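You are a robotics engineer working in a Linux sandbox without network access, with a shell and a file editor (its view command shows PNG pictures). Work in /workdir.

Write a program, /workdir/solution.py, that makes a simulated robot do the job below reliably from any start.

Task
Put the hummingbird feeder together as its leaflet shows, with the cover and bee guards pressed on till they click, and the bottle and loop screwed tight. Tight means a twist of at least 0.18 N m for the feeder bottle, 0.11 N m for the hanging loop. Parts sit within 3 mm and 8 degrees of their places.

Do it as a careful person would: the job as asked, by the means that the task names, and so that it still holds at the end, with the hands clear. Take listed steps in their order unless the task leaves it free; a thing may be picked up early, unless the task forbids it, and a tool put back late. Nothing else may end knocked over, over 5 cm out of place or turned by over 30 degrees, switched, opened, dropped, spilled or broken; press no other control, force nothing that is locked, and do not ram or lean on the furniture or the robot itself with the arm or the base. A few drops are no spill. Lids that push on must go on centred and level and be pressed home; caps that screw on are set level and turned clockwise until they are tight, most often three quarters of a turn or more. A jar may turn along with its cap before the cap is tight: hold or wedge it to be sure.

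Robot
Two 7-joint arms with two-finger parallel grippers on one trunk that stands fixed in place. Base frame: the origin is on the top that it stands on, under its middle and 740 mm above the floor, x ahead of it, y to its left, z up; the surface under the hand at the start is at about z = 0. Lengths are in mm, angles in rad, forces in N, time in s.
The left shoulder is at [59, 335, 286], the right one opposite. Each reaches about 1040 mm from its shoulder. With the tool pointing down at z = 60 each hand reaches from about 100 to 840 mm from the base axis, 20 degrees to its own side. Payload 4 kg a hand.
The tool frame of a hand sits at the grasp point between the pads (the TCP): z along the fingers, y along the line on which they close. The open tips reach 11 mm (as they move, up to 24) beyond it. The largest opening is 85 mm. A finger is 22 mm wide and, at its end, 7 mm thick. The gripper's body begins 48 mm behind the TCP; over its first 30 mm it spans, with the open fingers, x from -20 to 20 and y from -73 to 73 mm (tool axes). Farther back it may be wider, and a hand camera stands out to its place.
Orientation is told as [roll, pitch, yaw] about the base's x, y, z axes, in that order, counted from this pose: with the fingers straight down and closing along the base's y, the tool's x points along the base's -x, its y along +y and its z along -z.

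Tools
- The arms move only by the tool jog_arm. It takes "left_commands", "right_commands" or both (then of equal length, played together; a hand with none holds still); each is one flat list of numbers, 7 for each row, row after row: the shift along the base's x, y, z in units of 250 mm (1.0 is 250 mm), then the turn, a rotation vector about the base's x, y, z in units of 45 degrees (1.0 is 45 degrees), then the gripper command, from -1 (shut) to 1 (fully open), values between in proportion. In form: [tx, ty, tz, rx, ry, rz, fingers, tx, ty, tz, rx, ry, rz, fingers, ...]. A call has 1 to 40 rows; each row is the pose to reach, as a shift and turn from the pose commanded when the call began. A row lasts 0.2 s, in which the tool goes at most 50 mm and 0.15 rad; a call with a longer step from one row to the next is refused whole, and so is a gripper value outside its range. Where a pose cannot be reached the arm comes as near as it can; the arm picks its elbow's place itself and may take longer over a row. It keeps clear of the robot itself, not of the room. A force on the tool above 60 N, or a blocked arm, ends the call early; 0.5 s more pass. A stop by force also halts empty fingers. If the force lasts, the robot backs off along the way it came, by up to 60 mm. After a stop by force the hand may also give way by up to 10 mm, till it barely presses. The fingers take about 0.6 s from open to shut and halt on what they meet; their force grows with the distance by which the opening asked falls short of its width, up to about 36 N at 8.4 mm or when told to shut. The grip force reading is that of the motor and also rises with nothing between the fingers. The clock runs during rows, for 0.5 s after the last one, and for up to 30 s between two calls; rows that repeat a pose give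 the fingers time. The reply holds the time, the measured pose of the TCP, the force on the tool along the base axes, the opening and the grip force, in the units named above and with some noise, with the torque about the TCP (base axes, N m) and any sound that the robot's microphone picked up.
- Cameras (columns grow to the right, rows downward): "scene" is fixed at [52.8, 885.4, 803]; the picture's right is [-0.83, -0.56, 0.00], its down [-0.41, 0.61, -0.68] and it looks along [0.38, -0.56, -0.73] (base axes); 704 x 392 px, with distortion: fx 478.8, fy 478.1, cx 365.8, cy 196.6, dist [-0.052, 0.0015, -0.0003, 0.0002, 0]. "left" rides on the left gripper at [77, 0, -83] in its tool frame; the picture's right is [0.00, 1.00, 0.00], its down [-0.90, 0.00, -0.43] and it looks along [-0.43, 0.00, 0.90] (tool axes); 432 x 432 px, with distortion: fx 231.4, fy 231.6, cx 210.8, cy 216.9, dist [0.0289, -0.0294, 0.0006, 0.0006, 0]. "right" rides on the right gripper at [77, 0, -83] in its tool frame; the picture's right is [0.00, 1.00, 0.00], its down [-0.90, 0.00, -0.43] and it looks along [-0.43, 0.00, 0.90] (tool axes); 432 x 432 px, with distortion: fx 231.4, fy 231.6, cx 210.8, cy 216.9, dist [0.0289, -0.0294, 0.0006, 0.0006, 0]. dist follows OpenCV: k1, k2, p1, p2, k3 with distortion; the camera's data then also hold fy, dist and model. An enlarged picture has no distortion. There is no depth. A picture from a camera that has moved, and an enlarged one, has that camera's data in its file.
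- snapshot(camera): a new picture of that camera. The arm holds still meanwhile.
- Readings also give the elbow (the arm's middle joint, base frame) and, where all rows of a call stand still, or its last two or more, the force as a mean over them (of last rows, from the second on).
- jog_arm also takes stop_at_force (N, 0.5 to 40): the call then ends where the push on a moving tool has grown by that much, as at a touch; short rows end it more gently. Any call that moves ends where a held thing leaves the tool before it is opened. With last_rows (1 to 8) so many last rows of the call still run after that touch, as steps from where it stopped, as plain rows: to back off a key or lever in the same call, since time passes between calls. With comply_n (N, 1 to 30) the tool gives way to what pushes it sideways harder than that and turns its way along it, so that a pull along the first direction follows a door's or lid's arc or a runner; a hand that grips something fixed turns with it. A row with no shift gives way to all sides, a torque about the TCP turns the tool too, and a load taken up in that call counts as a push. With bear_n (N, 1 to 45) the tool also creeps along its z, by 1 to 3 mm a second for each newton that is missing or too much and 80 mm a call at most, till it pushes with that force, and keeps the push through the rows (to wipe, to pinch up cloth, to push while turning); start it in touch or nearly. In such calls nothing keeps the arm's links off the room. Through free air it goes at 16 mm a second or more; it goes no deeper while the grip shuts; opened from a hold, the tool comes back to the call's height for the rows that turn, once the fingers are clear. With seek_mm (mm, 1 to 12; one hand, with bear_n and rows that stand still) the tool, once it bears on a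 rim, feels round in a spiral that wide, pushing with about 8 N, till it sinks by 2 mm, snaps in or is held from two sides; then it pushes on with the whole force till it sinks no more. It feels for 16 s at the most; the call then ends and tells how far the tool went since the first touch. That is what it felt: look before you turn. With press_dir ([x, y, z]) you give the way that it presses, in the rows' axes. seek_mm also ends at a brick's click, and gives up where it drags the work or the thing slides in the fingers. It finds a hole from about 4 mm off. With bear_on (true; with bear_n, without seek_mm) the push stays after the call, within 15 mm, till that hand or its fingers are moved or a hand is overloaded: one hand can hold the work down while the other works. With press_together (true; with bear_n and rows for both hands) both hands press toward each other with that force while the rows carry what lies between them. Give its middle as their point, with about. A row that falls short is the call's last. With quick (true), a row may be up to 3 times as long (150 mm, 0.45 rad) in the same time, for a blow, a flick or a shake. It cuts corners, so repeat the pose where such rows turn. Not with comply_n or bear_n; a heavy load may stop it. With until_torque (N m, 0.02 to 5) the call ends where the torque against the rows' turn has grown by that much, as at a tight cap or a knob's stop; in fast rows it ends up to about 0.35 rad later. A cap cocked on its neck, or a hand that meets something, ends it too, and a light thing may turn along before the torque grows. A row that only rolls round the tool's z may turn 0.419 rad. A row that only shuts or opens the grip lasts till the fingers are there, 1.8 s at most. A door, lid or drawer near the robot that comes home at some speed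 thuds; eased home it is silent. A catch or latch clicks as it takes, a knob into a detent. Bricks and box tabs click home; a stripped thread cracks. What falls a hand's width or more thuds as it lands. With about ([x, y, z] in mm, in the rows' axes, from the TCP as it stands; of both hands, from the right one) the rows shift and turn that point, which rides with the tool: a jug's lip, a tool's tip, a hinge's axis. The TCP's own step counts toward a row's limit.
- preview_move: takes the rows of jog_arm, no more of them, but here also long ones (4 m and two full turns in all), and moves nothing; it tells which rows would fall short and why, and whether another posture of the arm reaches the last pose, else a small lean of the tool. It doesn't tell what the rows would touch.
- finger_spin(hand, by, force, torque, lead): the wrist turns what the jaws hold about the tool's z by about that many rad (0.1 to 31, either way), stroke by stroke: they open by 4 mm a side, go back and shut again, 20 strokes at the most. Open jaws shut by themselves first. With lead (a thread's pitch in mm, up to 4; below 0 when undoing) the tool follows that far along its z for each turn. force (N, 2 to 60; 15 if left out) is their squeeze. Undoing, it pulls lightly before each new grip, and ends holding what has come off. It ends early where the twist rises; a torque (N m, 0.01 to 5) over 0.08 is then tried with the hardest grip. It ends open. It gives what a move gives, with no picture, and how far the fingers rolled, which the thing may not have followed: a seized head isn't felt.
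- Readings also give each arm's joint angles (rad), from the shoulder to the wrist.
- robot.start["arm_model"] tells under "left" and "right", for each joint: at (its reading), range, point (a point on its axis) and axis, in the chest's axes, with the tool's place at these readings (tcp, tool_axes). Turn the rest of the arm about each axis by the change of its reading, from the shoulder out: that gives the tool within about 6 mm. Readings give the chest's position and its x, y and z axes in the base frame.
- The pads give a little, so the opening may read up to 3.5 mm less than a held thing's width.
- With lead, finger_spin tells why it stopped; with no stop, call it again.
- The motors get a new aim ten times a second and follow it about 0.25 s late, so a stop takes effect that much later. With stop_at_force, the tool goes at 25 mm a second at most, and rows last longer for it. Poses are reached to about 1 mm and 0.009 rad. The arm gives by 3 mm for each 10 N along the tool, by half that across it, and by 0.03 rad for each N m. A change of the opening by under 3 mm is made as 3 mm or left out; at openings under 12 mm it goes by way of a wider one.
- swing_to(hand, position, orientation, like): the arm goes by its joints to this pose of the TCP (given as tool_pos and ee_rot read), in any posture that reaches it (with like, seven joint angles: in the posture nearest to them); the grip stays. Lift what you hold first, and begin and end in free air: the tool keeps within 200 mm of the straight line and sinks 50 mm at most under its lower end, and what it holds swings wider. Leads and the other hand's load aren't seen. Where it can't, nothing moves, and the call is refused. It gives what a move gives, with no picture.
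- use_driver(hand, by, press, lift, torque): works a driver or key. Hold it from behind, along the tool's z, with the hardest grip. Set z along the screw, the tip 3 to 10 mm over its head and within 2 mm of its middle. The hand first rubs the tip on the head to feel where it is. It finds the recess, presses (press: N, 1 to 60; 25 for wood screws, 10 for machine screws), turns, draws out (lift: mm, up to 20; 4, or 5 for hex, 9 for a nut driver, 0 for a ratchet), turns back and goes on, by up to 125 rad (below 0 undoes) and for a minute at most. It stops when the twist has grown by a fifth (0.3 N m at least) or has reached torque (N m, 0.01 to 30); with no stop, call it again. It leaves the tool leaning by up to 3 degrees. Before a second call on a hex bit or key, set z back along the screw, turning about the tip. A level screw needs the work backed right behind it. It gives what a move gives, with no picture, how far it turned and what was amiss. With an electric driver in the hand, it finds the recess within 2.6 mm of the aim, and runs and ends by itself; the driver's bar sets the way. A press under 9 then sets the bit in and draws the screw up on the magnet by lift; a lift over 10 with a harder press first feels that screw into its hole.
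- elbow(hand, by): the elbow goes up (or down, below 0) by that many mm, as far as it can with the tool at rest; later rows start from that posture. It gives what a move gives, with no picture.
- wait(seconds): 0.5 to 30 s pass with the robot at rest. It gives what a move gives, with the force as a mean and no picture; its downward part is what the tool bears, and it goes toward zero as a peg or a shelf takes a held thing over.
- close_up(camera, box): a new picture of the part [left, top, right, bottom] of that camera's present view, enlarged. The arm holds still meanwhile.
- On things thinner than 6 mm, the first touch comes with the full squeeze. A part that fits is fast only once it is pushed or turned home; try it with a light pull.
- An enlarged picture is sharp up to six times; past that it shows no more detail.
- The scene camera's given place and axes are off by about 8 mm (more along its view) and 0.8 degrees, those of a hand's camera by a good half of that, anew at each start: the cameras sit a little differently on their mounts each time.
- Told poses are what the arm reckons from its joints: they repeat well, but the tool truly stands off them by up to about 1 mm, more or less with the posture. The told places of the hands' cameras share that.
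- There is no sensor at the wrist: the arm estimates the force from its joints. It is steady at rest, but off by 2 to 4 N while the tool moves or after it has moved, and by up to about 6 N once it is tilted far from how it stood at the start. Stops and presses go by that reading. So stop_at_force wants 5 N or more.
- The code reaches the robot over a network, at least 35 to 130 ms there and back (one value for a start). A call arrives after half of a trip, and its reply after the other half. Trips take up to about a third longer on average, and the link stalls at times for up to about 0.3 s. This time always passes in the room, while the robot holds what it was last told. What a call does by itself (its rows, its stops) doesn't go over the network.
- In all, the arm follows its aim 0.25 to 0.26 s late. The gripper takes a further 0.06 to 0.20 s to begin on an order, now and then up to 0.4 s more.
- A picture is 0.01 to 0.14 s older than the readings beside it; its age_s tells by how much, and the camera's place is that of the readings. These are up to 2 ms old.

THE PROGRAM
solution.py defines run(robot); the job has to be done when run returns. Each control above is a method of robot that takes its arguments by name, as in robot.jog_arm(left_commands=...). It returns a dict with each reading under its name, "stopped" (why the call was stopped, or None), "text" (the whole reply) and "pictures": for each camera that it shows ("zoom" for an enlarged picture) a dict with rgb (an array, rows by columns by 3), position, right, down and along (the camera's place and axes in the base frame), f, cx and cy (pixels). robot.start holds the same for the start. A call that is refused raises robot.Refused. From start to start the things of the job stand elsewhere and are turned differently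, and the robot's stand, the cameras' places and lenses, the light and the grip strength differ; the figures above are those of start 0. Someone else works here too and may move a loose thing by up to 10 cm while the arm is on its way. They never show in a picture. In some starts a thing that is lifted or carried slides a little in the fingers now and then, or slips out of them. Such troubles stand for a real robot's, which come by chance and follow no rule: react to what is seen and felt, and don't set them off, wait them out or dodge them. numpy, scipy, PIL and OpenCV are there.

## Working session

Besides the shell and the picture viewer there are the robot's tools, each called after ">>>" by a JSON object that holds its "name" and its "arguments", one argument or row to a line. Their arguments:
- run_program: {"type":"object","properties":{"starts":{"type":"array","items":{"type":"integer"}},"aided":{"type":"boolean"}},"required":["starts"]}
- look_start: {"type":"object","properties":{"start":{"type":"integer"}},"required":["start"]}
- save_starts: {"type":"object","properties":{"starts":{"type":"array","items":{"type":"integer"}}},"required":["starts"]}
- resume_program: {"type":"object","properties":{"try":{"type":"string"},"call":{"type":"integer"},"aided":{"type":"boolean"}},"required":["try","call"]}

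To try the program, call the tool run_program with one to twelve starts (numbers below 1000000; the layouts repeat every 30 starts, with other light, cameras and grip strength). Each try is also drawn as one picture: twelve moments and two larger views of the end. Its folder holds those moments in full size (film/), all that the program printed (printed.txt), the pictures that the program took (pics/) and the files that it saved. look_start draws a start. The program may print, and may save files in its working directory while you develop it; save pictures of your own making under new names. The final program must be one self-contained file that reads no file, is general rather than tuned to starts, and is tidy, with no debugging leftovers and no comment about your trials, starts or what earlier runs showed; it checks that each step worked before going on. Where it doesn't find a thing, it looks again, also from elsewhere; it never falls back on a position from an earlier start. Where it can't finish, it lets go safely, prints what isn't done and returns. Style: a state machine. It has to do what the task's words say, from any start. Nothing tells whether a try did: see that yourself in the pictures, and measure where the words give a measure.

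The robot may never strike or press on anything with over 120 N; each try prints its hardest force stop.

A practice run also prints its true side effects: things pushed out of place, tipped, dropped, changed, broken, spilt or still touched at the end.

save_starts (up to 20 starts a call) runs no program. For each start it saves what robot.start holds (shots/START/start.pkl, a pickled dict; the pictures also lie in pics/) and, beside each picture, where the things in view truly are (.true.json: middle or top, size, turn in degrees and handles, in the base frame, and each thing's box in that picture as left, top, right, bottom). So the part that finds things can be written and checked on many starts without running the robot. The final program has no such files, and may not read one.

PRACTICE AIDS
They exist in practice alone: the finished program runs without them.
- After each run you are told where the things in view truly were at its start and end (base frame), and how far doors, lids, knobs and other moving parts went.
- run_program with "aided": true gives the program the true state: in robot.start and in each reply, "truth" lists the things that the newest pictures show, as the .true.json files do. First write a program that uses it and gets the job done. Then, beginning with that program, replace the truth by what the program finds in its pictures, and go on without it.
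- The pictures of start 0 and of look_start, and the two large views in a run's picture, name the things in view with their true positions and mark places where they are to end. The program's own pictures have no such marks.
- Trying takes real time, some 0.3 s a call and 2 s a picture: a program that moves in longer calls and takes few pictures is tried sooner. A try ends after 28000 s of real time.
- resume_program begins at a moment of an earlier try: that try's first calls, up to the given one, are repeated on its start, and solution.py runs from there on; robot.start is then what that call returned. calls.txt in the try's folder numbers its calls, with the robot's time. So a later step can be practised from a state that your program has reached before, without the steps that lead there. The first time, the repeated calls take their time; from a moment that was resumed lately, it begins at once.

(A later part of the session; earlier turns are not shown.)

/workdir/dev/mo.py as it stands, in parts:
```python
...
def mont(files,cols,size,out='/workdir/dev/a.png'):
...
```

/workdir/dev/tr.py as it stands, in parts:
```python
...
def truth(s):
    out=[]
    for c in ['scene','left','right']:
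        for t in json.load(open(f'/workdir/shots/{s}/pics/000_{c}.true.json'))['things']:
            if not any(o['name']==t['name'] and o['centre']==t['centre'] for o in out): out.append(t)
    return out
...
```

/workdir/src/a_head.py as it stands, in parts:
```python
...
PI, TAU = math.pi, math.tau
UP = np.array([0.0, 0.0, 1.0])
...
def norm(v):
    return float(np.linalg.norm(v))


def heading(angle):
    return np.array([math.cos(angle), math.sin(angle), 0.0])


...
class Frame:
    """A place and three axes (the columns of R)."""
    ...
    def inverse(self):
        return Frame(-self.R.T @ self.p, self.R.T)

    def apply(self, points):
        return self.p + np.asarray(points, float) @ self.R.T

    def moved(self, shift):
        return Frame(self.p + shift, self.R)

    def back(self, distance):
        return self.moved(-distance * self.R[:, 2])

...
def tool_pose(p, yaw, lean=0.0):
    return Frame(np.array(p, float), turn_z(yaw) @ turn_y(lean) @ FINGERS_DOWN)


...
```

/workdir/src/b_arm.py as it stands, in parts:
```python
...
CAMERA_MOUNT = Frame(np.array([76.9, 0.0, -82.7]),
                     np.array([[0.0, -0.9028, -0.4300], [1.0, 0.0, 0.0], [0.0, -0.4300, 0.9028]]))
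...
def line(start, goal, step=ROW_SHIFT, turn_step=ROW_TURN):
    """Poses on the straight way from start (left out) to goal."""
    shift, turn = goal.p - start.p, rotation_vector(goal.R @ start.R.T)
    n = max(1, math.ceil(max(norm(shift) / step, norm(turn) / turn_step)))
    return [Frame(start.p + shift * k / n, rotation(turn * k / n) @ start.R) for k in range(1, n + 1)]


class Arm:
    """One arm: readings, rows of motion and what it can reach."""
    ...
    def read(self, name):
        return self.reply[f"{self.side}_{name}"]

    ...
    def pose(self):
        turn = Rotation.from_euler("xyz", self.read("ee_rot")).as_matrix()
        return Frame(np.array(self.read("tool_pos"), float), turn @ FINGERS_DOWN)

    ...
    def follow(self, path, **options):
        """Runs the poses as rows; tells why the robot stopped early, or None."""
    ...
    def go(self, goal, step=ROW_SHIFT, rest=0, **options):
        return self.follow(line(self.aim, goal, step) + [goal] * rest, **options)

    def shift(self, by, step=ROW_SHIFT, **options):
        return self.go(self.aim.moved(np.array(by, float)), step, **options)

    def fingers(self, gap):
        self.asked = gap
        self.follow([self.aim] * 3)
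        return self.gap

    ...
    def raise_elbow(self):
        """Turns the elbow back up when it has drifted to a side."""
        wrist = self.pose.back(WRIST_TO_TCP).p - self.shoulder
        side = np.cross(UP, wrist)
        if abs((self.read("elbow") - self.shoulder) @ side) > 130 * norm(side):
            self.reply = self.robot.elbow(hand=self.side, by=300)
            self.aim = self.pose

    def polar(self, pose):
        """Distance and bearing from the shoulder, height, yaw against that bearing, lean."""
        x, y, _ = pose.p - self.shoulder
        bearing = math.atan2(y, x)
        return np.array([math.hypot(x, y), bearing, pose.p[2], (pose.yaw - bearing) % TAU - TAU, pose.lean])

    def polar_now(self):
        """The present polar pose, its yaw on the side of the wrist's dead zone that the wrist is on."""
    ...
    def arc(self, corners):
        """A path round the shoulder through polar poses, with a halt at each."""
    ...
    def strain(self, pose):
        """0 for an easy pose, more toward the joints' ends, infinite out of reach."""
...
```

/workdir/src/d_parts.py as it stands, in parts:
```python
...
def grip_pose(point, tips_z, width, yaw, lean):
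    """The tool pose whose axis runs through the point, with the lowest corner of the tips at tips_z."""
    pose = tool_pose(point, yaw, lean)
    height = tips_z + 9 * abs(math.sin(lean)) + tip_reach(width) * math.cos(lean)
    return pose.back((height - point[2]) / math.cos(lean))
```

```bash
cd /workdir; for f in dev/load.py dev/mo.py dev/tr.py dev/t2.py dev/cal.py dev/e_collect.py; do echo "#### $f"; cat $f; done
```

```text
#### dev/load.py
import pickle,glob,sys,time
sys.path.insert(0,'/workdir/dev')
from mo import mont
for f in sorted(glob.glob('/workdir/src/[a-y]_*.py')): exec(compile(open(f).read(),f,'exec'))
ID=Frame(np.zeros(3),np.eye(3))
NAMES={'feeder basin':BASIN,'feeder cover':COVER,'perch ring':PERCH,'feeder flower':FLOWER,'bee guard':GUARD,'feeder bottle':BOTTLE,'ant moat':MOAT,'hanging loop':LOOP}
def true_parts(T):
    parts=[]
    for t in T:
        if t['name'] in NAMES:
            c=t['centre'];k=NAMES[t['name']]; a=math.radians(t['yaw'])
            parts.append(Part(k,lying(k,c,a if k is BOTTLE else a-PI/2) if t['tilt'] else upright([c[0],c[1],0],a)))
    return parts
#### dev/mo.py
import cv2,glob,numpy as np,sys,os
def mont(files,cols,size,out='/workdir/dev/a.png'):
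    ims=[]
    for f in files:
        im=cv2.imread(f) if isinstance(f,str) else f
        s=size/max(im.shape[:2]); im=cv2.resize(im,None,fx=s,fy=s,interpolation=cv2.INTER_AREA if s<1 else cv2.INTER_CUBIC)
        if isinstance(f,str): cv2.putText(im,os.path.basename(f)[:-4],(3,14),0,0.45,(0,255,255),1)
        ims.append(im)
    H=max(i.shape[0] for i in ims);W=max(i.shape[1] for i in ims)
    ims=[np.pad(i,((0,H-i.shape[0]),(0,W-i.shape[1]),(0,0))) for i in ims]
    while len(ims)%cols: ims.append(np.zeros_like(ims[0]))
    cv2.imwrite(out,np.vstack([np.hstack(ims[i:i+cols]) for i in range(0,len(ims),cols)]))
if __name__=='__main__':
    mont(sys.argv[3:],int(sys.argv[1]),int(sys.argv[2]))
#### dev/tr.py
import json,glob,collections,pickle
def truth(s):
    out=[]
    for c in ['scene','left','right']:
        for t in json.load(open(f'/workdir/shots/{s}/pics/000_{c}.true.json'))['things']:
            if not any(o['name']==t['name'] and o['centre']==t['centre'] for o in out): out.append(t)
    return out
if __name__=='__main__':
  for s in range(40):
    T=truth(s); d=pickle.load(open(f'/workdir/shots/{s}/start.pkl','rb'))
    c=collections.Counter(t['name'] for t in T)
    print(s,len(T),d['left_tool_pos'],d['right_tool_pos'],d['pictures']['scene']['position'],c['feeder flower'],c['bee guard'],[ (t['name'][-6:],[int(x) for x in t['centre'][:2]],int(t['yaw'])) for t in T if t['name'] in('feeder basin','feeder bottle','feeder leaflet')])
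  S=collections.defaultdict(list)
  for s in range(40):
    for t in truth(s): S[t['name']].append(t)
  import numpy as np
  for n,l in S.items():
    C=np.array([t['centre'] for t in l])
    print(n,len(l),C.min(0),C.max(0),collections.Counter((tuple(t['size']),t['tilt']) for t in l))
#### dev/t2.py
exec(open('/workdir/dev/load.py').read())
def solve(looks):
    obs=[]
    for tag,fr,z,T in looks:
        if tag!='cal': continue
        v=View(z,ID); im=v.rgb.astype(float)
        y=ndimage.gaussian_filter(im[...,0]-im[...,2],1); m=y>0.55*np.percentile(y,99.5)
        l,n=ndimage.label(ndimage.binary_fill_holes(m)&~m); k=np.argmax(np.bincount(l.ravel())[1:])+1
        r,c=ndimage.center_of_mass(l==k); obs.append((v.told,(np.array([c,r])-v.centre)/v.f)); c0=fr[0]
    def res(x):
        E=Frame(x[:3],rotation(x[3:6])); o=[]
        for t,ray in obs:
            d=(t@E).inverse().apply([x[6],x[7],14]); o+=list(d[:2]-ray*d[2])
        return o
    s=optimize.least_squares(res,np.r_[np.zeros(6),c0[:2]]); print('cal',len(obs),s.x.round(3),np.std(s.fun).round(3))
    return Frame(s.x[:3],rotation(s.x[3:6]))
if __name__=='__main__':
  ims=[]
  for f in sorted(glob.glob('runs/008*/data.pkl')):
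    D=pickle.load(open(f,'rb')); E=solve(D['looks']); V=[View(p,E) for p in D['survey']]; g=table_colour(V); P=true_parts(D['truth'])
    t=time.time(); O=Overview(V,g,(-60,-450),(800,780),[[60,330,46,330]]); parts=[]
    for k in KINDS:
        F=O.find(k,0.25); parts+=[p for s,p in F[:k.count]]
        print(k.name,[(round(s,2),int(min(norm((p.middle-q.middle)[:2]) for q in P if q.kind is k))) for s,p in F],end='; ')
    print(time.time()-t); t=time.time()
    C=[stereo_points(V[i],[V[i-1],V[i+1]]) for i in list(range(1,9))+list(range(11,17))]
    cols=room_columns(C,parts); print('stereo',time.time()-t,len(cols))
    im=np.dstack([O.layer('value',0)[0]]*3).astype(np.uint8)
    for x,y,r,top in cols: cv2.circle(im,(int((x+60)/2),int((y+450)/2)),2,cv2.applyColorMap(np.uint8([[min(255,top)]]),cv2.COLORMAP_JET)[0,0].tolist(),-1)
    for t in D['truth']:
        if t['name']=='feeder leaflet': x,y,_=t['centre']; cv2.rectangle(im,(int((x-96+60)/2),int((y-210+450)/2)),(int((x+96+60)/2),int((y+210+450)/2)),(255,255,255),1)
    ims.append(im)
  mont(ims,4,615)
#### dev/cal.py
import pickle,cv2,numpy as np,sys
sys.path.insert(0,'dev'); from lib0 import *
from scipy.optimize import least_squares
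from scipy import ndimage as ni
log=pickle.load(open('runs/006_start27/log.pkl','rb'))
obs=[];c=np.array([466,209,14.]);cmd=[]
for yaw in (-1,-2.2,-3.4,-4.6,-5.8):
    for off,h in (([0,0],50),([50,30],90),([30,-40],170)):
        R=down(yaw); cmd.append((c+[0,0,h]-R@np.array(off+[0.]),R))
for pit in (0.4,-0.2): cmd.append((c+[0,0,90],down(-4,pit)))
for (tag,P,r),cm in zip(log[3:],cmd):
    z=P['zoom']; im=z['rgb'].astype(float)
    y=ni.gaussian_filter(im[...,0]-im[...,2],1); m=y>0.55*np.percentile(y,99.5)
    l,n=ni.label(ni.binary_fill_holes(m)&~m); k=np.argmax(np.bincount(l.ravel())[1:])+1
    v,u=ni.center_of_mass(l==k)
    C=z['position'];A=np.c_[z['right'],z['down'],z['along']]
    p=np.array(r['left_tool_pos']);R=rpy(*r['left_ee_rot'])
    obs.append((C,A,(u+.5-z['cx'])/z['f'],(v+.5-z['cy'])/z['f'],p,R,cm))
    if len(obs)<3: print((R.T@(C-p)).round(2),(R.T@A).round(4).tolist(),z['f'])
M=np.mean([o[5].T@o[1] for o in obs],0); t0=np.mean([o[5].T@(o[0]-o[4]) for o in obs],0); print(M.round(4),t0)
for mode in ('told','cmd'):
  for n in (15,17):
    def res(x):
        out=[]
        for C,A,a,b,p,R,cm in obs[:n]:
            if mode=='cmd': C=cm[0]+cm[1]@t0; A=cm[1]@M
            d=Rot.from_rotvec(x[3:6]).as_matrix().T@(A.T@(np.r_[x[6:8],14]-C)-x[:3])
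            out+=[d[0]-a*d[2],d[1]-b*d[2]]
        return np.array(out)
    s=least_squares(res,np.r_[np.zeros(6),466,209])
    print(mode,n,s.x.round(4),'rms',np.sqrt(np.mean(s.fun**2)).round(3)); print(s.fun.round(1).tolist())
print()
for C,A,a,b,p,R,cm in obs:
    Rt=A@M.T; pt=C-Rt@t0
    print('cam-told',(pt-p).round(2),(Rot.from_matrix(Rt@R.T).as_rotvec()*1e3).round(1),' cam-cmd',(pt-cm[0]).round(2),(Rot.from_matrix(Rt@cm[1].T).as_rotvec()*1e3).round(1))
import glob
for s in range(0,40,5):
    d=pickle.load(open(f'shots/{s}/start.pkl','rb')); z=d['pictures']['left']; R=rpy(*d['left_ee_rot'])
    print(s,(R.T@(z['position']-d['left_tool_pos'])).round(1),(R.T@z['along']).round(4),z['f'],z['cx'],z['cy'],z['dist'],z['rgb'].shape)
#### dev/e_collect.py
import pickle,time
NAMES={'feeder basin':BASIN,'feeder cover':COVER,'perch ring':PERCH,'feeder flower':FLOWER,'bee guard':GUARD,'feeder bottle':BOTTLE,'ant moat':MOAT,'hanging loop':LOOP}
def run(robot):
    R=Arm(robot,'right'); L=Arm(robot,'left'); T=list(robot.start['truth'])
    def note(r):
        for t in r['truth']:
            if not any(o['name']==t['name'] and norm(np.subtract(o['centre'],t['centre']))<3 for o in T): T.append(t)
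    high=R.aim.moved(UP*(430-R.aim.p[2]))
    a=tool_pose([450,-350,430],-0.8); b=tool_pose([250,-650,430],-1.6)
    R.follow(line(R.aim,high)+line(high,a)+line(a,b))
    L.reply=R.reply
    st=[np.array([520+20*(-1)**i,math.radians(35-11*i),370,-0.5,0]) for i in range(10)]
    st+=[np.array([250+20*(-1)**i,math.radians(-65+20*i),330,-PI,0]) for i in range(8)]
    now=L.polar_now(); up=now.copy(); up[2]=370
    L.follow(L.arc([now,up])); out=[]; log=[]
    for s in st:
        path=L.arc([L.polar_now(),s]); w=L.follow(path); L.raise_elbow()
        if w: log.append(w)
        r=robot.snapshot(camera='left'); note(r); out.append(r['pictures']['left'])
    cols=[[60,330,48,340],[60,-330,48,340],[0,0,70,500]]
    parts=[]
    for t in T:
        c=t['centre']
        if t['name']=='feeder leaflet':
            for x in range(0,200,10):
                for y in range(-210,211,10): cols.append([c[0]-96+x,c[1]+y,4,min(265,x*1.73+10)])
        elif t['name'] in NAMES:
            k=NAMES[t['name']]; a=math.radians(t['yaw'])
            parts.append(Part(k,lying(k,c,a if k is BOTTLE else a-PI/2) if t['tilt'] else upright([c[0],c[1],0],a)))
        elif t['foot_top_z'][0]<5: cols.append([c[0],c[1],max(t['size'][:2])/2,t['foot_top_z'][1]])
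    cols=np.array(cols,float)
    def world(skip=None): return np.vstack([cols]+[p.columns() for p in parts if p is not skip])
    def route(goal,gap):
        a,b=L.polar_now(),L.polar(goal); balls=hand_balls(gap); W=world()
        need=min(15,clearance([L.aim,goal],balls,W).min()-1)
        for h in (0,130,200,290):
            for via in (0,1):
                z=max(a[2],b[2],h); a1=a.copy();a1[2]=z;b1=b.copy();b1[2]=z
                a2=a1.copy();a2[0]=380;b2=b1.copy();b2[0]=380
                path=L.arc([a,a1,a2,b2,b1,b] if via else [a,a1,b1,b])
                if clearance(path,balls,W).min()>=need and L.reaches(path): return path
    def zoom(c,rad):
        v=View(dict(out[0],position=(L.pose@CAMERA_MOUNT).p,**dict(zip(('right','down','along'),(L.pose@CAMERA_MOUNT).R.T))),Frame(np.zeros(3),np.eye(3)))
        u=v.project(c); h=min(215,max(36,v.scale(c)*rad)); u=np.clip(u,h,432-h)
        r=robot.close_up(camera='left',box=[int(x) for x in (*(u-h),*(u+h))]); return r['pictures']['zoom'],r['truth']
    looks=[]; rng=np.random.default_rng(int(T[0]['centre'][0]))
    g=min((p for p in parts if p.kind is GUARD),key=lambda p:abs(L.polar(p.frame)[0]-380)+(p.frame.p[0]>450)*200)
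    c=g.frame.apply([0,0,14])
    for tw in (-0.8,-2.4,-3.9,-5.4):
        for off,h in (([0,0],60),([50,30],170)):
            pose=tool_pose(c+UP*h,L.polar(g.frame)[1]+tw); pose=pose.moved(-pose.R@[*off,0])
            path=route(pose,85) if clearance([pose],hand_balls(85),world())[0]>10 and L.strain(pose)<9 else None
            if path: L.follow(path); looks.append(('cal',g.frame,*zoom(c,10)))
    for p in sorted(parts,key=lambda p:L.polar(p.frame)[1]):
        k=p.kind; cand=[]; W=world(p); balls=hand_balls(k.opening if k is not LOOP else 44)
        for yaw in np.arange(24)*TAU/24:
            for lean in np.radians([0,8,-8,16,-16,24,-24,32,-32,40,-40]):
                pt=p.middle if k not in (COVER,PERCH) else p.frame.apply([0,0,25])
                pose=grip_pose(pt,k.grip_z if p.stands else 6,k.width,yaw,lean); s=max(L.strain(pose),L.strain(pose.back(70)))
                if s<9:
                    cl=clearance([pose,pose.back(35),pose.back(70)],balls,W).min()
                    if cl>2: cand.append((s+abs(lean)*4+max(0,15-cl)/5+rng.random()*.3,pose,cl))
        cand.sort(key=lambda c:c[0]); n=0
        for cost,pose,cl in cand[:25]:
            n+=1; pre=pose.back(75 if k.radius<30 and k is not BOTTLE else 130); path=route(pre,85)
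            if path and L.reaches(path+line(pre,pose)): break
        else: log.append('NONE %s r=%d cands %d'%(k.name,L.polar(p.frame)[0],len(cand))); continue
        w=L.follow(path+path[-1:]); L.raise_elbow()
        if n>1 or w or L.polar(p.frame)[0]<140: log.append('%s r=%d n=%d lean=%d tw=%.1f cl=%d %s'%(k.name,L.polar(p.frame)[0],n,math.degrees(pose.lean),L.polar(pose)[3],cl,w))
        looks.append((k.name,p.frame,*zoom(p.middle,max(k.radius,k.height/2)+18)))
        if rng.random()<.4: r=robot.snapshot(camera='left'); looks.append(('wide',p.frame,r['pictures']['left'],r['truth']))
    pickle.dump(dict(survey=out,truth=T,looks=[(a,(f.p,f.R),b,c) for a,f,b,c in looks]),open('data.pkl','wb'))
    print('; '.join(log))
```

View /workdir/start0/pics/000_scene.png

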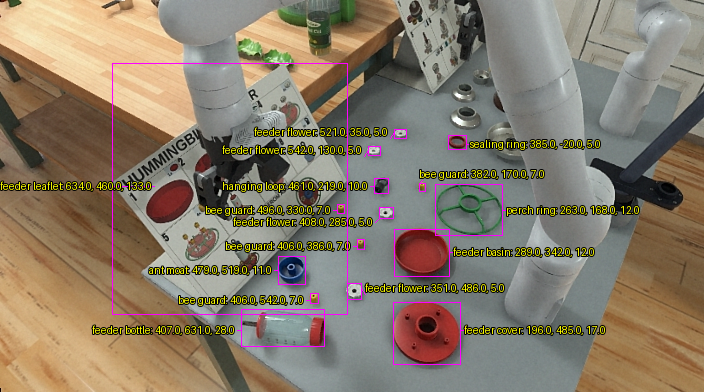

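```bash
cd /workdir; python3 -c "
import sys; sys.path.insert(0,'dev')
from tr import truth
for t in truth(0): print({k:v for k,v in t.items() if k not in('box',)})
"; ls runs/003_start13/pics runs/004_start0/pics | head -120; cat runs/004_start0/calls.txt | head -20
```

```text
{'name': 'feeder basin', 'centre': [289.0, 342.0, 12.0], 'size': [110.0, 110.0, 24.0], 'yaw': -92.0, 'tilt': 0, 'foot_top_z': [0.0, 24.0]}
{'name': 'perch ring', 'centre': [263.0, 168.0, 12.0], 'size': [149.0, 149.0, 24.0], 'yaw': -84.0, 'tilt': 0, 'foot_top_z': [0.0, 24.0]}
{'name': 'feeder flower', 'centre': [351.0, 486.0, 5.0], 'size': [30.0, 30.0, 10.0], 'yaw': -149.0, 'tilt': 0, 'foot_top_z': [0.0, 10.0]}
{'name': 'feeder flower', 'centre': [408.0, 285.0, 5.0], 'size': [30.0, 30.0, 10.0], 'yaw': -116.0, 'tilt': 0, 'foot_top_z': [0.0, 10.0]}
{'name': 'feeder flower', 'centre': [521.0, 35.0, 5.0], 'size': [30.0, 30.0, 10.0], 'yaw': 140.0, 'tilt': 0, 'foot_top_z': [0.0, 10.0]}
{'name': 'feeder flower', 'centre': [542.0, 130.0, 5.0], 'size': [30.0, 30.0, 10.0], 'yaw': 59.0, 'tilt': 0, 'foot_top_z': [0.0, 10.0]}
{'name': 'ant moat', 'centre': [479.0, 519.0, 11.0], 'size': [51.0, 54.0, 22.0], 'yaw': -110.0, 'tilt': 0, 'foot_top_z': [0.0, 22.0]}
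{'name': 'feeder cover', 'centre': [196.0, 485.0, 17.0], 'size': [118.0, 118.0, 33.0], 'yaw': -93.0, 'tilt': 0, 'foot_top_z': [0.0, 33.0]}
{'name': 'bee guard', 'centre': [406.0, 542.0, 7.0], 'size': [15.0, 15.0, 14.0], 'yaw': 133.0, 'tilt': 0, 'foot_top_z': [0.0, 14.0]}
{'name': 'bee guard', 'centre': [406.0, 386.0, 7.0], 'size': [15.0, 15.0, 14.0], 'yaw': -103.0, 'tilt': 0, 'foot_top_z': [0.0, 14.0]}
{'name': 'bee guard', 'centre': [496.0, 330.0, 7.0], 'size': [15.0, 15.0, 14.0], 'yaw': 160.0, 'tilt': 0, 'foot_top_z': [0.0, 14.0]}
{'name': 'bee guard', 'centre': [382.0, 170.0, 7.0], 'size': [15.0, 15.0, 14.0], 'yaw': -14.0, 'tilt': 0, 'foot_top_z': [0.0, 14.0]}
{'name': 'feeder bottle', 'centre': [407.0, 631.0, 28.0], 'size': [56.0, 56.0, 145.0], 'yaw': 27.0, 'tilt': 90, 'foot_top_z': [0.0, 56.0]}
{'name': 'hanging loop', 'centre': [461.0, 219.0, 10.0], 'size': [30.0, 20.0, 43.0], 'yaw': 10.0, 'tilt': 90, 'foot_top_z': [0.0, 20.0]}
{'name': 'feeder leaflet', 'centre': [634.0, 460.0, 133.0], 'size': [420.0, 193.0, 265.0], 'yaw': -90.0, 'tilt': 0, 'foot_top_z': [0.0, 265.0]}
{'name': 'sealing ring', 'centre': [385.0, -20.0, 5.0], 'size': [42.0, 44.0, 10.0], 'yaw': -90.0, 'tilt': 0, 'foot_top_z': [0.0, 10.0]}
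runs/003_start13/pics:
000_left.json
000_left.png
000_right.json
000_right.png
000_scene.json
000_scene.png
001_zoom.json
001_zoom.png
002_zoom.json
002_zoom.png
003_zoom.json
003_zoom.png
004_zoom.json
004_zoom.png
005_zoom.json
005_zoom.png
006_zoom.json
006_zoom.png
007_zoom.json
007_zoom.png
008_zoom.json
008_zoom.png
009_zoom.json
009_zoom.png
010_zoom.json
010_zoom.png
011_zoom.json
011_zoom.png

runs/004_start0/pics:
000_left.json
000_left.png
000_right.json
000_right.png
000_scene.json
000_scene.png
006_zoom.json
006_zoom.png
011_zoom.json
011_zoom.png
015_zoom.json
015_zoom.png
020_zoom.json
020_zoom.png
025_zoom.json
025_zoom.png
030_zoom.json
030_zoom.png
035_zoom.json
035_zoom.png
040_zoom.json
040_zoom.png
044_zoom.json
044_zoom.png
050_zoom.json
050_zoom.png
054_zoom.json
054_zoom.png
059_zoom.json
059_zoom.png
064_zoom.json
064_zoom.png
069_zoom.json
069_zoom.png
074_zoom.json
074_zoom.png
078_zoom.json
078_zoom.png
1 1.2 s jog_arm
2 2.1 s jog_arm
3 3.9 s jog_arm
4 5.0 s jog_arm
5 5.1 s close_up
6 6.0 s jog_arm
7 10.2 s jog_arm
8 11.0 s jog_arm
9 11.0 s close_up
10 11.8 s jog_arm
11 13.4 s jog_arm
12 14.6 s jog_arm
13 14.6 s close_up
14 15.6 s jog_arm
15 18.4 s jog_arm
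16 19.1 s jog_arm
17 19.1 s close_up
18 19.9 s jog_arm
19 22.5 s jog_arm
20 24.2 s jog_arm
```

```bash
cd /workdir; ls runs/003_start13/pics/*zoom.png | wc -l; python3 dev/mo.py 4 432 $(ls runs/003_start13/pics/*zoom.png | head -12)
```

```text
11
```

View /workdir/dev/a.png

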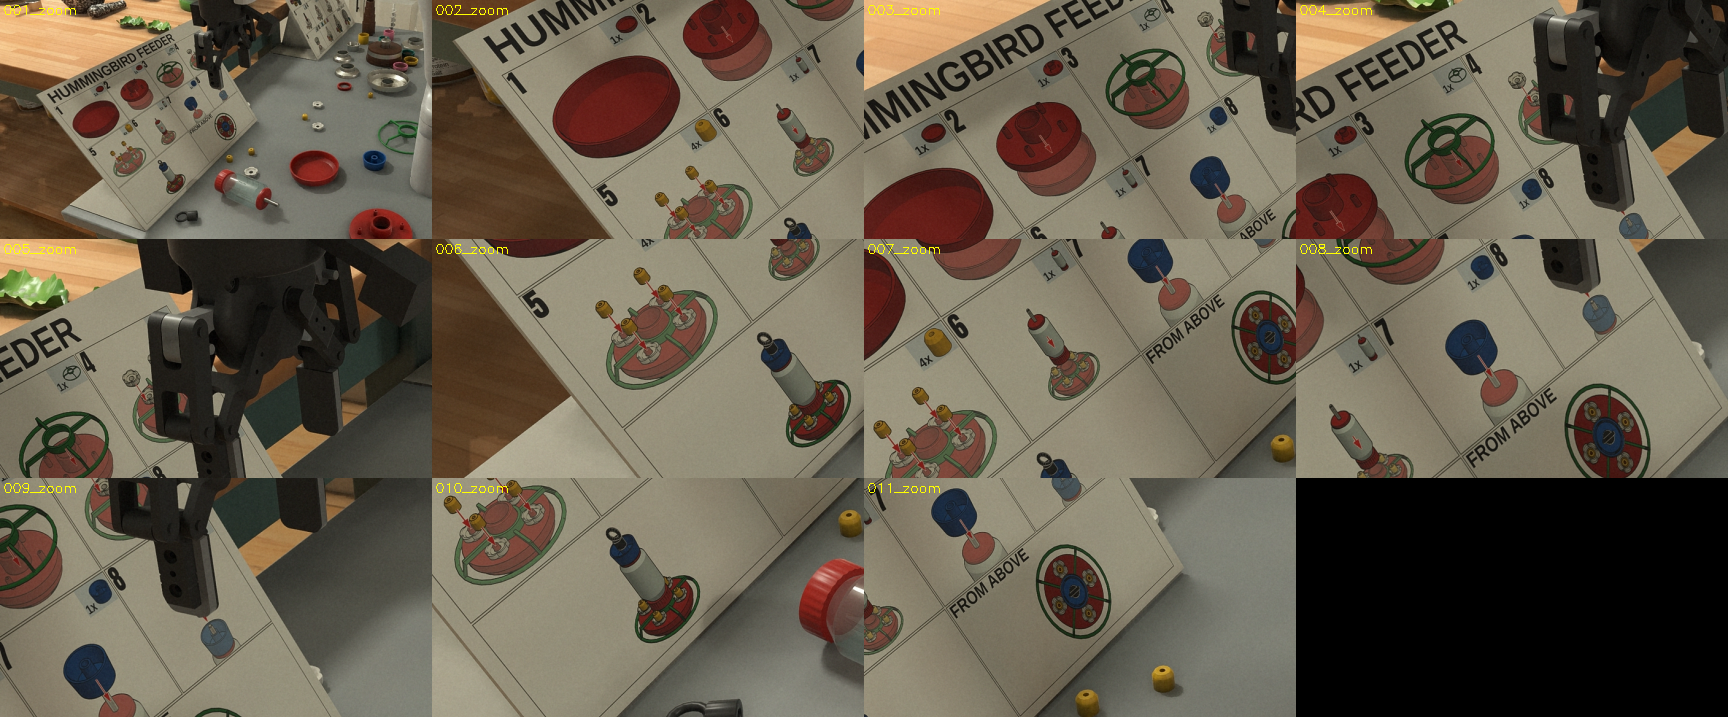

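```bash
cd /workdir; python3 -c "
import cv2,numpy as np
a=cv2.imread('runs/003_start13/pics/011_zoom.png'); print(a.shape)
h,w=a.shape[:2]
c=a[int(h*.22):int(h*.72),int(w*.36):int(w*.62)]
b=cv2.imread('runs/003_start13/pics/006_zoom.png')[0:int(h*.68),int(w*.36):int(w*.72)]
d=cv2.imread('runs/003_start13/pics/010_zoom.png')[int(h*.18):int(h*.72),int(w*.36):int(w*.66)]
import sys; sys.path.insert(0,'dev')
from mo import mont
mont([c,b,d],3,600)
"
```

```text
(390, 704, 3)
```

View /workdir/dev/a.png

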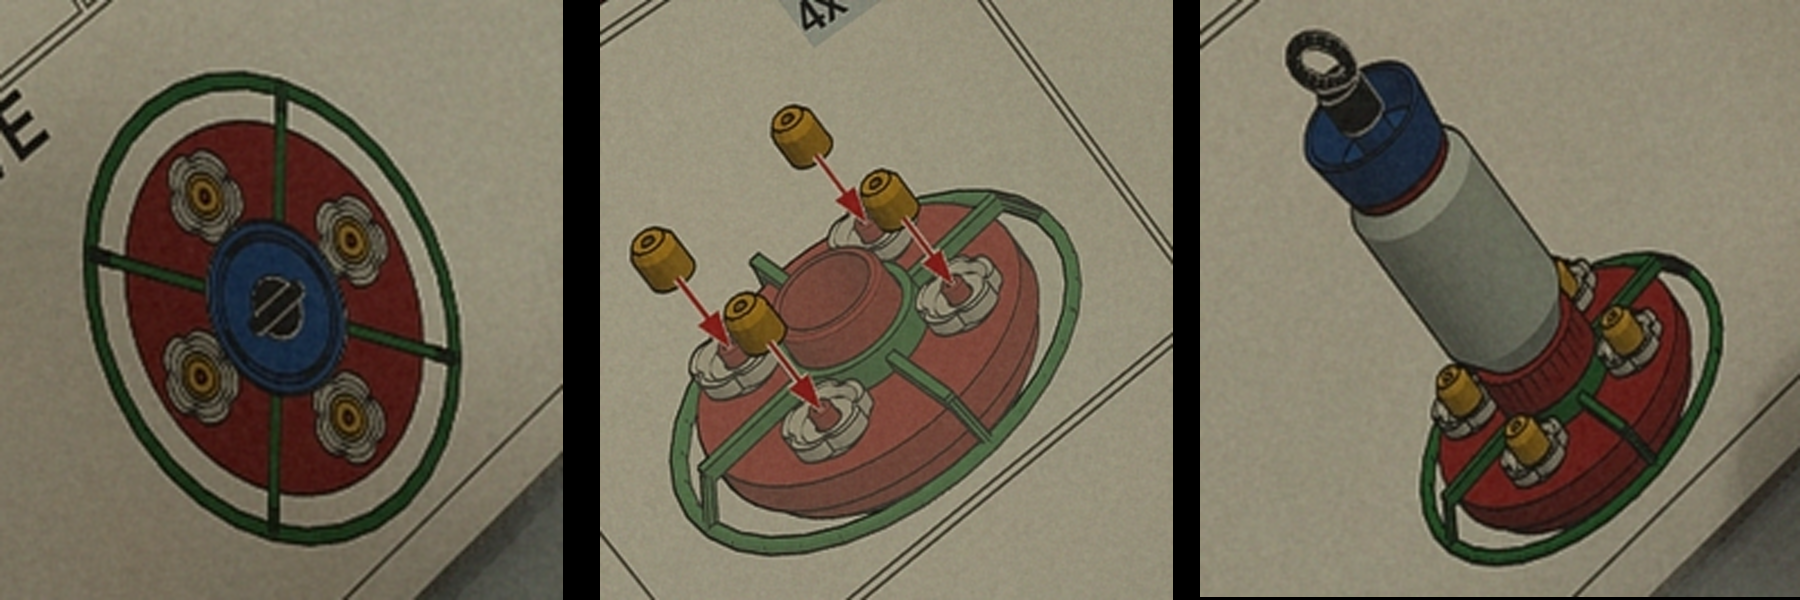

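```bash
cd /workdir; cat > dev/x_head.py <<'EOF'
import pickle,time
ID=Frame(np.zeros(3),np.eye(3))
class X:
    def __init__(s,robot):
        s.robot=robot; s.L=Arm(robot,'left'); s.R=Arm(robot,'right'); s.pics=[]
        s.L.asked=85 if s.L.gap>80 else (0 if s.L.read('gripper_force')>15 else s.L.gap)
        s.last=robot.start.get('pictures',{}).get('left')
    def park(s):
        R=s.R; high=R.aim.moved(UP*(430-R.aim.p[2]))
        a=tool_pose([450,-350,430],-0.8); b=tool_pose([250,-650,430],-1.6)
        R.follow(line(R.aim,high)+line(high,a)+line(a,b)); s.L.reply=R.reply
    def to(s,goal,h=150):
        L=s.L; a,b=L.polar_now(),L.polar(goal); z=max(a[2],b[2],h); a1=a.copy();a1[2]=z;b1=b.copy();b1[2]=z
        w=L.follow(L.arc([a,a1,b1,b])); L.raise_elbow()
        if w or norm(L.pose.p-goal.p)>3: print('  to:',w,(L.pose.p-goal.p).round(1))
    def show(s,tag,full=False):
        L=s.L; r=L.reply
        print(tag,'p',L.read('tool_pos'),'F',L.read('force'),'M',L.read('moment'),'gap',L.gap,L.read('gripper_force'),'|',r['stopped'],'|',r.get('sound',''))
        if full: print('   ',r['text'][:1500])
    def zoom(s,c,rad,tag=''):
        cam=s.L.pose@CAMERA_MOUNT; l=cam.inverse().apply(c); u=np.array([210.8,216.9])+231.4*l[:2]/l[2]
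        h=min(215,max(36,231.4/l[2]*rad)); u=np.clip(u,h,432-h)
        r=s.robot.close_up(camera='left',box=[int(x) for x in (*(u-h),*(u+h))]); s.pics.append((tag,r['pictures']['zoom'],r['truth'],s.L.gap)); s.T=r['truth']; return r['truth']
    def scene(s,c,rad):
        if not hasattr(s,'sc'): s.sc=s.robot.snapshot(camera='scene')['pictures']['scene']
        z=s.sc; l=np.c_[z['right'],z['down'],z['along']].T@(np.array(c,float)-z['position']); u=np.array([z['cx'],z['cy']])+z['f']*l[:2]/l[2]; h=z['f']/l[2]*rad
        r=s.robot.close_up(camera='scene',box=[int(max(0,u[0]-h*1.5)),int(max(0,u[1]-h)),int(min(704,u[0]+h*1.5)),int(min(392,u[1]+h))]); s.T=r['truth']; return r['truth']
    def find(s,name,near):
        t=min((t for t in s.T if t['name']==name),key=lambda t:norm(np.subtract(t['centre'][:2],near[:2])),default=None)
        return t
    def tell(s,name,near):
        t=s.find(name,near); print('  T',t and (t['name'],t['centre'],t['yaw'],t['tilt'],t.get('foot_top_z'))); return t
    def save(s): pickle.dump(s.pics,open('pics.pkl','wb'))
EOF
cat > dev/mk.sh <<'EOF'
#!/bin/bash
cd /workdir; cat src/a_head.py src/b_arm.py src/c_view.py src/d_parts.py dev/x_head.py $1 > solution.py
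EOF
chmod +x dev/mk.sh
cat > dev/x1.py <<'EOF'
def run(robot):
    x=X(robot); L=x.L; x.park(); S=np.array([400,80,0.])
    x.T=robot.start['truth']
    b=np.array([289,342,0.]); 
    # basin: wall pinch on the far side
    yaw=-PI/2; side=heading(0)
    g=grip_pose(b+side*53.5,13,3,yaw,0); L.asked=24
    x.to(g.back(70),200); t=x.zoom(b+UP*20,70,'basin'); t=x.tell('feeder basin',b); b=np.r_[t['centre'][:2],0]
    g=grip_pose(b+side*53.5,13,3,yaw,0)
    L.go(g.back(20)); L.go(g,step=5,stop_at_force=8); x.show('down')
    L.fingers(0); x.show('grip'); L.shift([0,0,60]); x.show('lift'); x.zoom(b+UP*80,70,'basin held'); x.tell('feeder basin',b)
    g2=g.moved(S-b); x.to(g2.back(15),120); L.go(g2.back(-2),step=3,stop_at_force=6); x.show('set'); L.fingers(24); L.shift([0,0,70])
    x.zoom(S+UP*20,70,'basin set'); t=x.tell('feeder basin',S); S=np.r_[t['centre'][:2],0]
    # cover
    c=np.array([196,485,0.]); L.asked=54
    yaw=math.radians(-93-45); lean=-0.2
    for lean in (0,-0.1,-0.2,-0.3):
        g=grip_pose(c+UP*25,17,40,yaw,lean); print(lean,L.strain(g),L.strain(g.back(100)))
    lean=0; g=grip_pose(c+UP*25,17,40,yaw,lean)
    x.to(g.back(100),200); x.zoom(c+UP*20,75,'cover'); t=x.tell('feeder cover',c); c=np.r_[t['centre'][:2],0]; x.show('over')
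    g=grip_pose(c+UP*25,17,40,yaw,lean)
    L.go(g.back(25)); L.go(g,step=5,stop_at_force=8); x.show('down'); L.fingers(0); x.show('grip'); L.shift([0,0,100]); x.zoom(c+UP*120,75,'cover held'); x.tell('feeder cover',c)
    g2=g.moved(S-c); x.to(g2.back(45),200); x.zoom(S+UP*50,75,'cover over'); t=x.tell('feeder cover',S); x.tell('feeder basin',S)
    L.go(g2.back(28)); L.go(g2.back(5),step=2,stop_at_force=6); x.show('touch'); x.scene(S+UP*30,90); x.tell('feeder cover',S)
    for n in (10,20,30,40):
        L.follow([L.aim]*8,bear_n=n); L.aim=L.pose; x.show('bear%d'%n,n==20)
    x.scene(S+UP*30,90); x.tell('feeder cover',S)
    L.fingers(54); L.shift([0,0,80]); x.zoom(S+UP*30,75,'cover on'); x.tell('feeder cover',S); x.tell('feeder basin',S)
    x.save()
EOF
dev/mk.sh dev/x1.py
```

```text
(no output)
```

>>> {"name": "run_program", "arguments": {
  "starts": [0],
  "aided": true
}}

```text
start 0: the program ran to its end; ended at 60 s after 35 calls; force stops 0; side effects: none; picture: runs/009_start0/film.png
truly, at the start (base frame, mm): feeder basin middle [289.0, 342.0, 12.0], turned -92.0 degrees; perch ring middle [263.0, 168.0, 12.0], turned -84.0 degrees; feeder flower middle [351.0, 486.0, 5.0], turned -149.0 degrees; feeder flower middle [408.0, 285.0, 5.0], turned -116.0 degrees; feeder flower middle [521.0, 35.0, 5.0], turned 140.0 degrees; feeder flower middle [542.0, 130.0, 5.0], turned 59.0 degrees; ant moat middle [479.0, 519.0, 11.0], turned -110.0 degrees; feeder cover middle [196.0, 485.0, 17.0], turned -93.0 degrees; bee guard middle [406.0, 542.0, 7.0], turned 133.0 degrees; bee guard middle [406.0, 386.0, 7.0], turned -103.0 degrees; bee guard middle [496.0, 330.0, 7.0], turned 160.0 degrees; bee guard middle [382.0, 170.0, 7.0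], turned -14.0 degrees; feeder bottle middle [407.0, 631.0, 28.0], turned 27.0 degrees; hanging loop middle [461.0, 219.0, 10.0], turned 10.0 degrees; feeder leaflet middle [634.0, 460.0, 133.0], turned -90.0 degrees; sealing ring middle [385.0, -20.0, 5.0], turned -90.0 degrees
truly, at the end (base frame, mm): feeder basin middle [408.0, 73.0, 12.0], turned -92.0 degrees; perch ring middle [263.0, 168.0, 12.0], turned -84.0 degrees; feeder flower middle [351.0, 486.0, 5.0], turned -149.0 degrees; feeder flower middle [408.0, 285.0, 5.0], turned -116.0 degrees; feeder flower middle [521.0, 35.0, 5.0], turned 140.0 degrees; feeder flower middle [542.0, 130.0, 5.0], turned 59.0 degrees; ant moat middle [479.0, 519.0, 11.0], turned -110.0 degrees; feeder cover middle [196.0, 485.0, 17.0], turned -93.0 degrees; bee guard middle [406.0, 542.0, 7.0], turned 133.0 degrees; bee guard middle [406.0, 386.0, 7.0], turned -103.0 degrees; bee guard middle [496.0, 330.0, 7.0], turned 160.0 degrees; bee guard middle [382.0, 170.0, 7.0], turned -14.0 degrees; feeder bottle middle [407.0, 631.0, 28.0], turned 27.0 degrees; hanging loop middle [461.0, 219.0, 10.0], turned 10.0 degrees; sealing ring middle [385.0, -20.0, 5.0], turned -90.0 degrees; medium fountain tier middle [410.0, -120.0, 14.0], turned -90.0 degrees
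, 85.0])
set p [454.5, 79.6, 38.2] F [0.9, -0.4, 3.6] M [0.2, 0.44, 0.14] gap 4.8 32.8 | stopped in row 6 (left hand): the force on the tool changed by as much as was asked; the commanded pose now lies on the row's line, as far along as the tool got | 
  T ('feeder basin', [402.0, 80.0, 12.0], -92.0, 0, [0.0, 24.0])
0 inf 0.2956212088895662
-0.1 inf 0.0
-0.2 0.040316221513072154 0.0
-0.3 0.0 0.0
  T ('feeder cover', [196.0, 485.0, 17.0], -93.0, 0, [0.0, 33.0])
over p [195.8, 485.4, 139.8] F [-0.1, 0.0, 0.3] M [0.1, -0.02, -0.03] gap 54.0 0.1 | None | 
down p [197.4, 486.8, 79.9] F [-1.1, 0.5, 0.8] M [0.03, -0.17, 0.25] gap 54.0 0.1 | None | 
grip p [197.3, 486.8, 79.9] F [-1.1, 0.4, 0.8] M [0.05, -0.15, 0.25] gap 0.0 24.0 | None | 
  T ('feeder cover', [196.0, 485.0, 17.0], -93.0, 0, [0.0, 33.0])
  T ('feeder cover', [196.0, 485.0, 17.0], -93.0, 0, [0.0, 33.0])
  T ('feeder basin', [402.0, 80.0, 12.0], -92.0, 0, [0.0, 24.0])
touch p [401.9, 79.4, 45.0] F [0.0, 1.4, 0.0] M [-0.06, 0.01, 0.29] gap 0.0 23.8 | None | 
  T ('feeder cover', [196.0, 485.0, 17.0], -93.0, 0, [0.0, 33.0])
bear10 p [402.2, 79.4, 27.8] F [-0.8, 1.7, 9.9] M [0.05, 0.22, 0.13] gap 0.0 26.2 | None | 
bear20 p [402.2, 79.4, 27.8] F [-2.6, 3.3, 18.7] M [0.06, 0.3, 0.12] gap 0.0 26.4 | None | 
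    t: 52.4
left_tool_pos: [402.2, 79.4, 27.8]
left_ee_rot: [-0.002, 0.002, -2.407]
left_force: [-2.6, 3.3, 18.7]
left_mean force: [-2.77, 3.34, 19.15]
left_moment: [0.06, 0.3, 0.12]
left_finger_gap: 0.0
left_gripper_force: 26.4
left_joint angles: [0.442, 0.717, -0.274, 1.922, 0.351, 0.552, -1.688]
left_elbow: [310.9, 216.9, 604.0]
right_tool_pos: [249.4, -650.1, 430.3]
right_ee_rot: [0.002, 0.0, -1.6]
right_force: [0.6, -0.1, 1.6]
right_mean force: [0.55, -0.16, 1.66]
right_moment: [0.33, 0.4, 0.05]
right_finger_gap: 85.2
right_gripper_force: 0.0
right_joint angles: [-0.41, 0.159, 0.785, 1.33, -0.115, 1.698, 2.716]
right_elbow: [122.9, -365.0, 701.0]
left joints allow a turn about the tool's z of: [5.585, -2.793]
chest position: [-0.2, 0.1, 285.8]
chest axes: [[1.0, 0.0, 0.0002], [0.0, 1.0, 0.0001], [-0.0002, -0.0001, 1.0]]
bear30 p [402.2, 79.4, 27.7] F [-5.0, 5.2, 29.8] M [0.09, 0.35, 0.11] gap 0.0 25.5 | None | 
bear40 p [402.2, 79.4, 27.7] F [-7.3, 7.3, 40.9] M [0.12, 0.43, 0.13] gap 0.0 26.1 | None | 
  T ('feeder cover', [196.0, 485.0, 17.0], -93.0, 0, [0.0, 33.0])
  T ('feeder cover', [196.0, 485.0, 17.0], -93.0, 0, [0.0, 33.0])
  T ('feeder basin', [408.0, 73.0, 12.0], -92.0, 0, [0.0, 24.0])
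```

```bash
cd /workdir; head -22 runs/009_start0/calls.txt | tr '\n' ';'; head -8 runs/009_start0/printed.txt | cut -c1-250
cat > dev/x2.py <<'EOF'
def run(robot):
    x=X(robot); L=x.L; S=np.array([402,80,0.]); L.asked=54
    c=np.array([196,485,0.])
    yaw=math.radians(-93-45); lean=-0.3
    g=grip_pose(c+UP*25,17,40,yaw,lean)
    x.to(g.back(100),200); x.zoom(c+UP*20,75,'cover'); t=x.tell('feeder cover',c); c=np.r_[t['centre'][:2],0]
    g=grip_pose(c+UP*25,17,40,yaw,lean)
    L.go(g.back(25)); L.go(g,step=5,stop_at_force=8); x.show('down'); L.fingers(0); x.show('grip'); L.shift([0,0,100]); x.zoom(c+UP*120,75,'cover held'); x.tell('feeder cover',c)
    g2=g.moved(S-c); x.to(g2.moved(UP*45),200); x.zoom(S+UP*50,75,'cover over'); t=x.tell('feeder cover',S); x.tell('feeder basin',S)
    d=np.r_[S[:2]-t['centre'][:2],0]; g2=g2.moved(d)
    L.go(g2.moved(UP*28)); L.go(g2.moved(UP*5),step=2,stop_at_force=6); x.show('touch'); print('drop',L.pose.p[2]-g.p[2]); x.scene(S+UP*30,90); x.tell('feeder cover',S)
    L.fingers(54); L.shift([0,0,80]); x.zoom(S+UP*30,75,'cover on'); x.tell('feeder cover',S); x.tell('feeder basin',S)
    L.asked=29; p=tool_pose(S+UP*(55+24+8),yaw); L.go(p); L.go(p.moved(-UP*20),step=2,stop_at_force=6); x.show('touch'); 
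    for n in (10,15,20,25,30,35,45):
        L.follow([L.aim]*4,bear_n=n); L.aim=L.pose; x.show('bear%d'%n)
        print([l for l in L.reply['text'].split('\n') if not l.startswith(('left','right','chest','t:'))], [k for k in L.reply if not k.startswith(('left','right','chest'))] if n==10 else '')
    L.shift([0,0,60]); x.scene(S+UP*30,90); x.tell('feeder cover',S);  x.zoom(S+UP*30,75,'cover pressed'); x.tell('feeder basin',S)
    x.save()
EOF
dev/mk.sh dev/x2.py
```

```text
1 4.9 s jog_arm;2 9.1 s jog_arm;3 9.1 s close_up;4 10.1 s jog_arm;5 11.4 s jog_arm;6 13.0 s jog_arm;7 13.9 s jog_arm;8 14.0 s close_up;9 17.4 s jog_arm;10 19.5 s jog_arm;11 20.9 s jog_arm;12 21.8 s jog_arm;13 21.9 s close_up;14 27.2 s jog_arm;15 27.3 s close_up;16 33.0 s jog_arm;17 34.2 s jog_arm;18 35.9 s jog_arm;19 37.1 s jog_arm;20 37.1 s close_up;21 42.2 s jog_arm;22 44.2 s elbow;  T ('feeder basin', [289.0, 342.0, 12.0], -92.0, 0, [0.0, 24.0])
down p [342.9, 341.8, 37.1] F [0.1, 0.3, -1.2] M [-0.01, 0.03, 0.12] gap 24.0 0.1 | None | 
grip p [342.6, 341.8, 38.4] F [0.5, 0.0, 1.5] M [-0.07, 0.27, 0.15] gap 4.8 33.1 | None | 
lift p [342.7, 342.7, 97.9] F [-0.2, 1.0, -1.8] M [-0.16, -0.02, 0.09] gap 4.0 32.2 | None | 
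  T ('feeder basin', [292.0, 342.0, 66.0], -92.0, 7, [47.0, 85.0])
set p [454.5, 79.6, 38.2] F [0.9, -0.4, 3.6] M [0.2, 0.44, 0.14] gap 4.8 32.8 | stopped in row 6 (left hand): the force on the tool changed by as much as was asked; the commanded pose now lies on the row's line, as far along as the tool got | 
  T ('feeder basin', [402.0, 80.0, 12.0], -92.0, 0, [0.0, 24.0])
0 inf 0.2956212088895662
```

>>> {"name": "resume_program", "arguments": {
  "try": "009_start0",
  "call": 12,
  "aided": true
}}

```text
start 0: the program ran to its end; ended at 58 s after 28 calls; force stops 0; side effects: none; picture: runs/010_start0/film.png
truly, at the start (base frame, mm): feeder basin middle [289.0, 342.0, 12.0], turned -92.0 degrees; perch ring middle [263.0, 168.0, 12.0], turned -84.0 degrees; feeder flower middle [351.0, 486.0, 5.0], turned -149.0 degrees; feeder flower middle [408.0, 285.0, 5.0], turned -116.0 degrees; feeder flower middle [521.0, 35.0, 5.0], turned 140.0 degrees; feeder flower middle [542.0, 130.0, 5.0], turned 59.0 degrees; ant moat middle [479.0, 519.0, 11.0], turned -110.0 degrees; feeder cover middle [196.0, 485.0, 17.0], turned -93.0 degrees; bee guard middle [406.0, 542.0, 7.0], turned 133.0 degrees; bee guard middle [406.0, 386.0, 7.0], turned -103.0 degrees; bee guard middle [496.0, 330.0, 7.0], turned 160.0 degrees; bee guard middle [382.0, 170.0, 7.0], turned -14.0 degrees; feeder bottle middle [407.0, 631.0, 28.0], turned 27.0 degrees; hanging loop middle [461.0, 219.0, 10.0], turned 10.0 degrees; feeder leaflet middle [634.0, 460.0, 133.0], turned -90.0 degrees; sealing ring middle [385.0, -20.0, 5.0], turned -90.0 degrees
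truly, at the end (base frame, mm): feeder basin middle [402.0, 80.0, 12.0], turned -92.0 degrees; perch ring middle [263.0, 168.0, 12.0], turned -84.0 degrees; feeder flower middle [351.0, 486.0, 5.0], turned -149.0 degrees; feeder flower middle [408.0, 285.0, 5.0], turned -116.0 degrees; feeder flower middle [521.0, 35.0, 5.0], turned 140.0 degrees; feeder flower middle [542.0, 130.0, 5.0], turned 59.0 degrees; ant moat middle [479.0, 519.0, 11.0], turned -110.0 degrees; feeder cover middle [402.0, 80.0, 34.0], turned -93.0 degrees; bee guard middle [406.0, 542.0, 7.0], turned 133.0 degrees; bee guard middle [406.0, 386.0, 7.0], turned -103.0 degrees; bee guard middle [496.0, 330.0, 7.0], turned 160.0 degrees; bee guard middle [382.0, 170.0, 7.0], turned -14.0 degrees; feeder bottle middle [407.0, 631.0, 28.0], turned 27.0 degrees; hanging loop middle [461.0, 219.0, 10.0], turned 10.0 degrees; sealing ring middle [385.0, -20.0, 5.0], turned -90.0 degrees; medium fountain tier middle [410.0, -120.0, 14.0], turned -90.0 degrees
  T ('feeder cover', [196.0, 485.0, 17.0], -93.0, 0, [0.0, 33.0])
down p [199.9, 489.4, 40.8] F [0.3, -0.1, 0.1] M [0.06, 0.1, 0.14] gap 54.0 0.1 | None | 
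grip p [199.9, 489.3, 40.9] F [0.1, -0.2, 0.2] M [0.04, 0.07, 0.08] gap 38.4 35.6 | None | 
  T ('feeder cover', [196.0, 485.0, 118.0], -93.0, 0, [101.0, 134.0])
  T ('feeder cover', [402.0, 80.0, 62.0], -93.0, 0, [45.0, 78.0])
  T ('feeder basin', [402.0, 80.0, 12.0], -92.0, 0, [0.0, 24.0])
touch p [406.4, 83.9, 59.1] F [0.4, -0.4, -0.7] M [0.02, 0.02, 0.24] gap 38.4 35.4 | stopped in row 8 (left hand): the force on the tool changed by as much as was asked; the commanded pose now lies on the row's line, as far along as the tool got | 
drop 17.984695733522834
  T ('feeder cover', [402.0, 80.0, 35.0], -93.0, 0, [18.0, 51.0])
  T ('feeder cover', [402.0, 80.0, 35.0], -93.0, 0, [18.0, 51.0])
  T ('feeder basin', [402.0, 80.0, 12.0], -92.0, 0, [0.0, 24.0])
touch p [402.0, 79.8, 74.8] F [0.9, 0.4, 1.2] M [-0.04, 0.2, 0.1] gap 28.8 0.1 | stopped in row 9 (left hand): the force on the tool changed by as much as was asked; the commanded pose now lies on the row's line, as far along as the tool got | 
bear10 p [402.3, 79.8, 74.5] F [0.0, 0.4, 8.9] M [0.0, 0.23, 0.1] gap 29.2 0.7 | None | 
[] ['stopped', 'text', 't', 'truth', 'pictures']
bear15 p [402.5, 79.7, 74.4] F [-0.9, 1.1, 14.8] M [0.05, 0.32, 0.1] gap 29.6 1.4 | None | 
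[] 
bear20 p [402.5, 79.5, 73.5] F [-1.9, 1.7, 18.6] M [0.03, 0.27, 0.08] gap 26.4 3.8 | None | 
['heard: snap'] 
bear25 p [402.6, 79.5, 73.5] F [-3.6, 2.7, 25.9] M [0.09, 0.34, 0.07] gap 26.4 5.2 | None | 
[] 
bear30 p [402.6, 79.3, 73.4] F [-3.1, 4.3, 30.0] M [0.15, 0.36, 0.06] gap 26.8 6.1 | None | 
[] 
bear35 p [402.8, 79.1, 73.3] F [-4.6, 5.5, 36.4] M [0.23, 0.45, 0.05] gap 27.6 7.5 | None | 
[] 
bear45 p [402.9, 79.0, 73.2] F [-5.6, 5.6, 44.7] M [0.32, 0.55, 0.07] gap 28.0 9.6 | None | 
[] 
  T ('feeder cover', [402.0, 80.0, 34.0], -93.0, 0, [17.0, 50.0])
  T ('feeder basin', [402.0, 80.0, 12.0], -92.0, 0, [0.0, 24.0])
```

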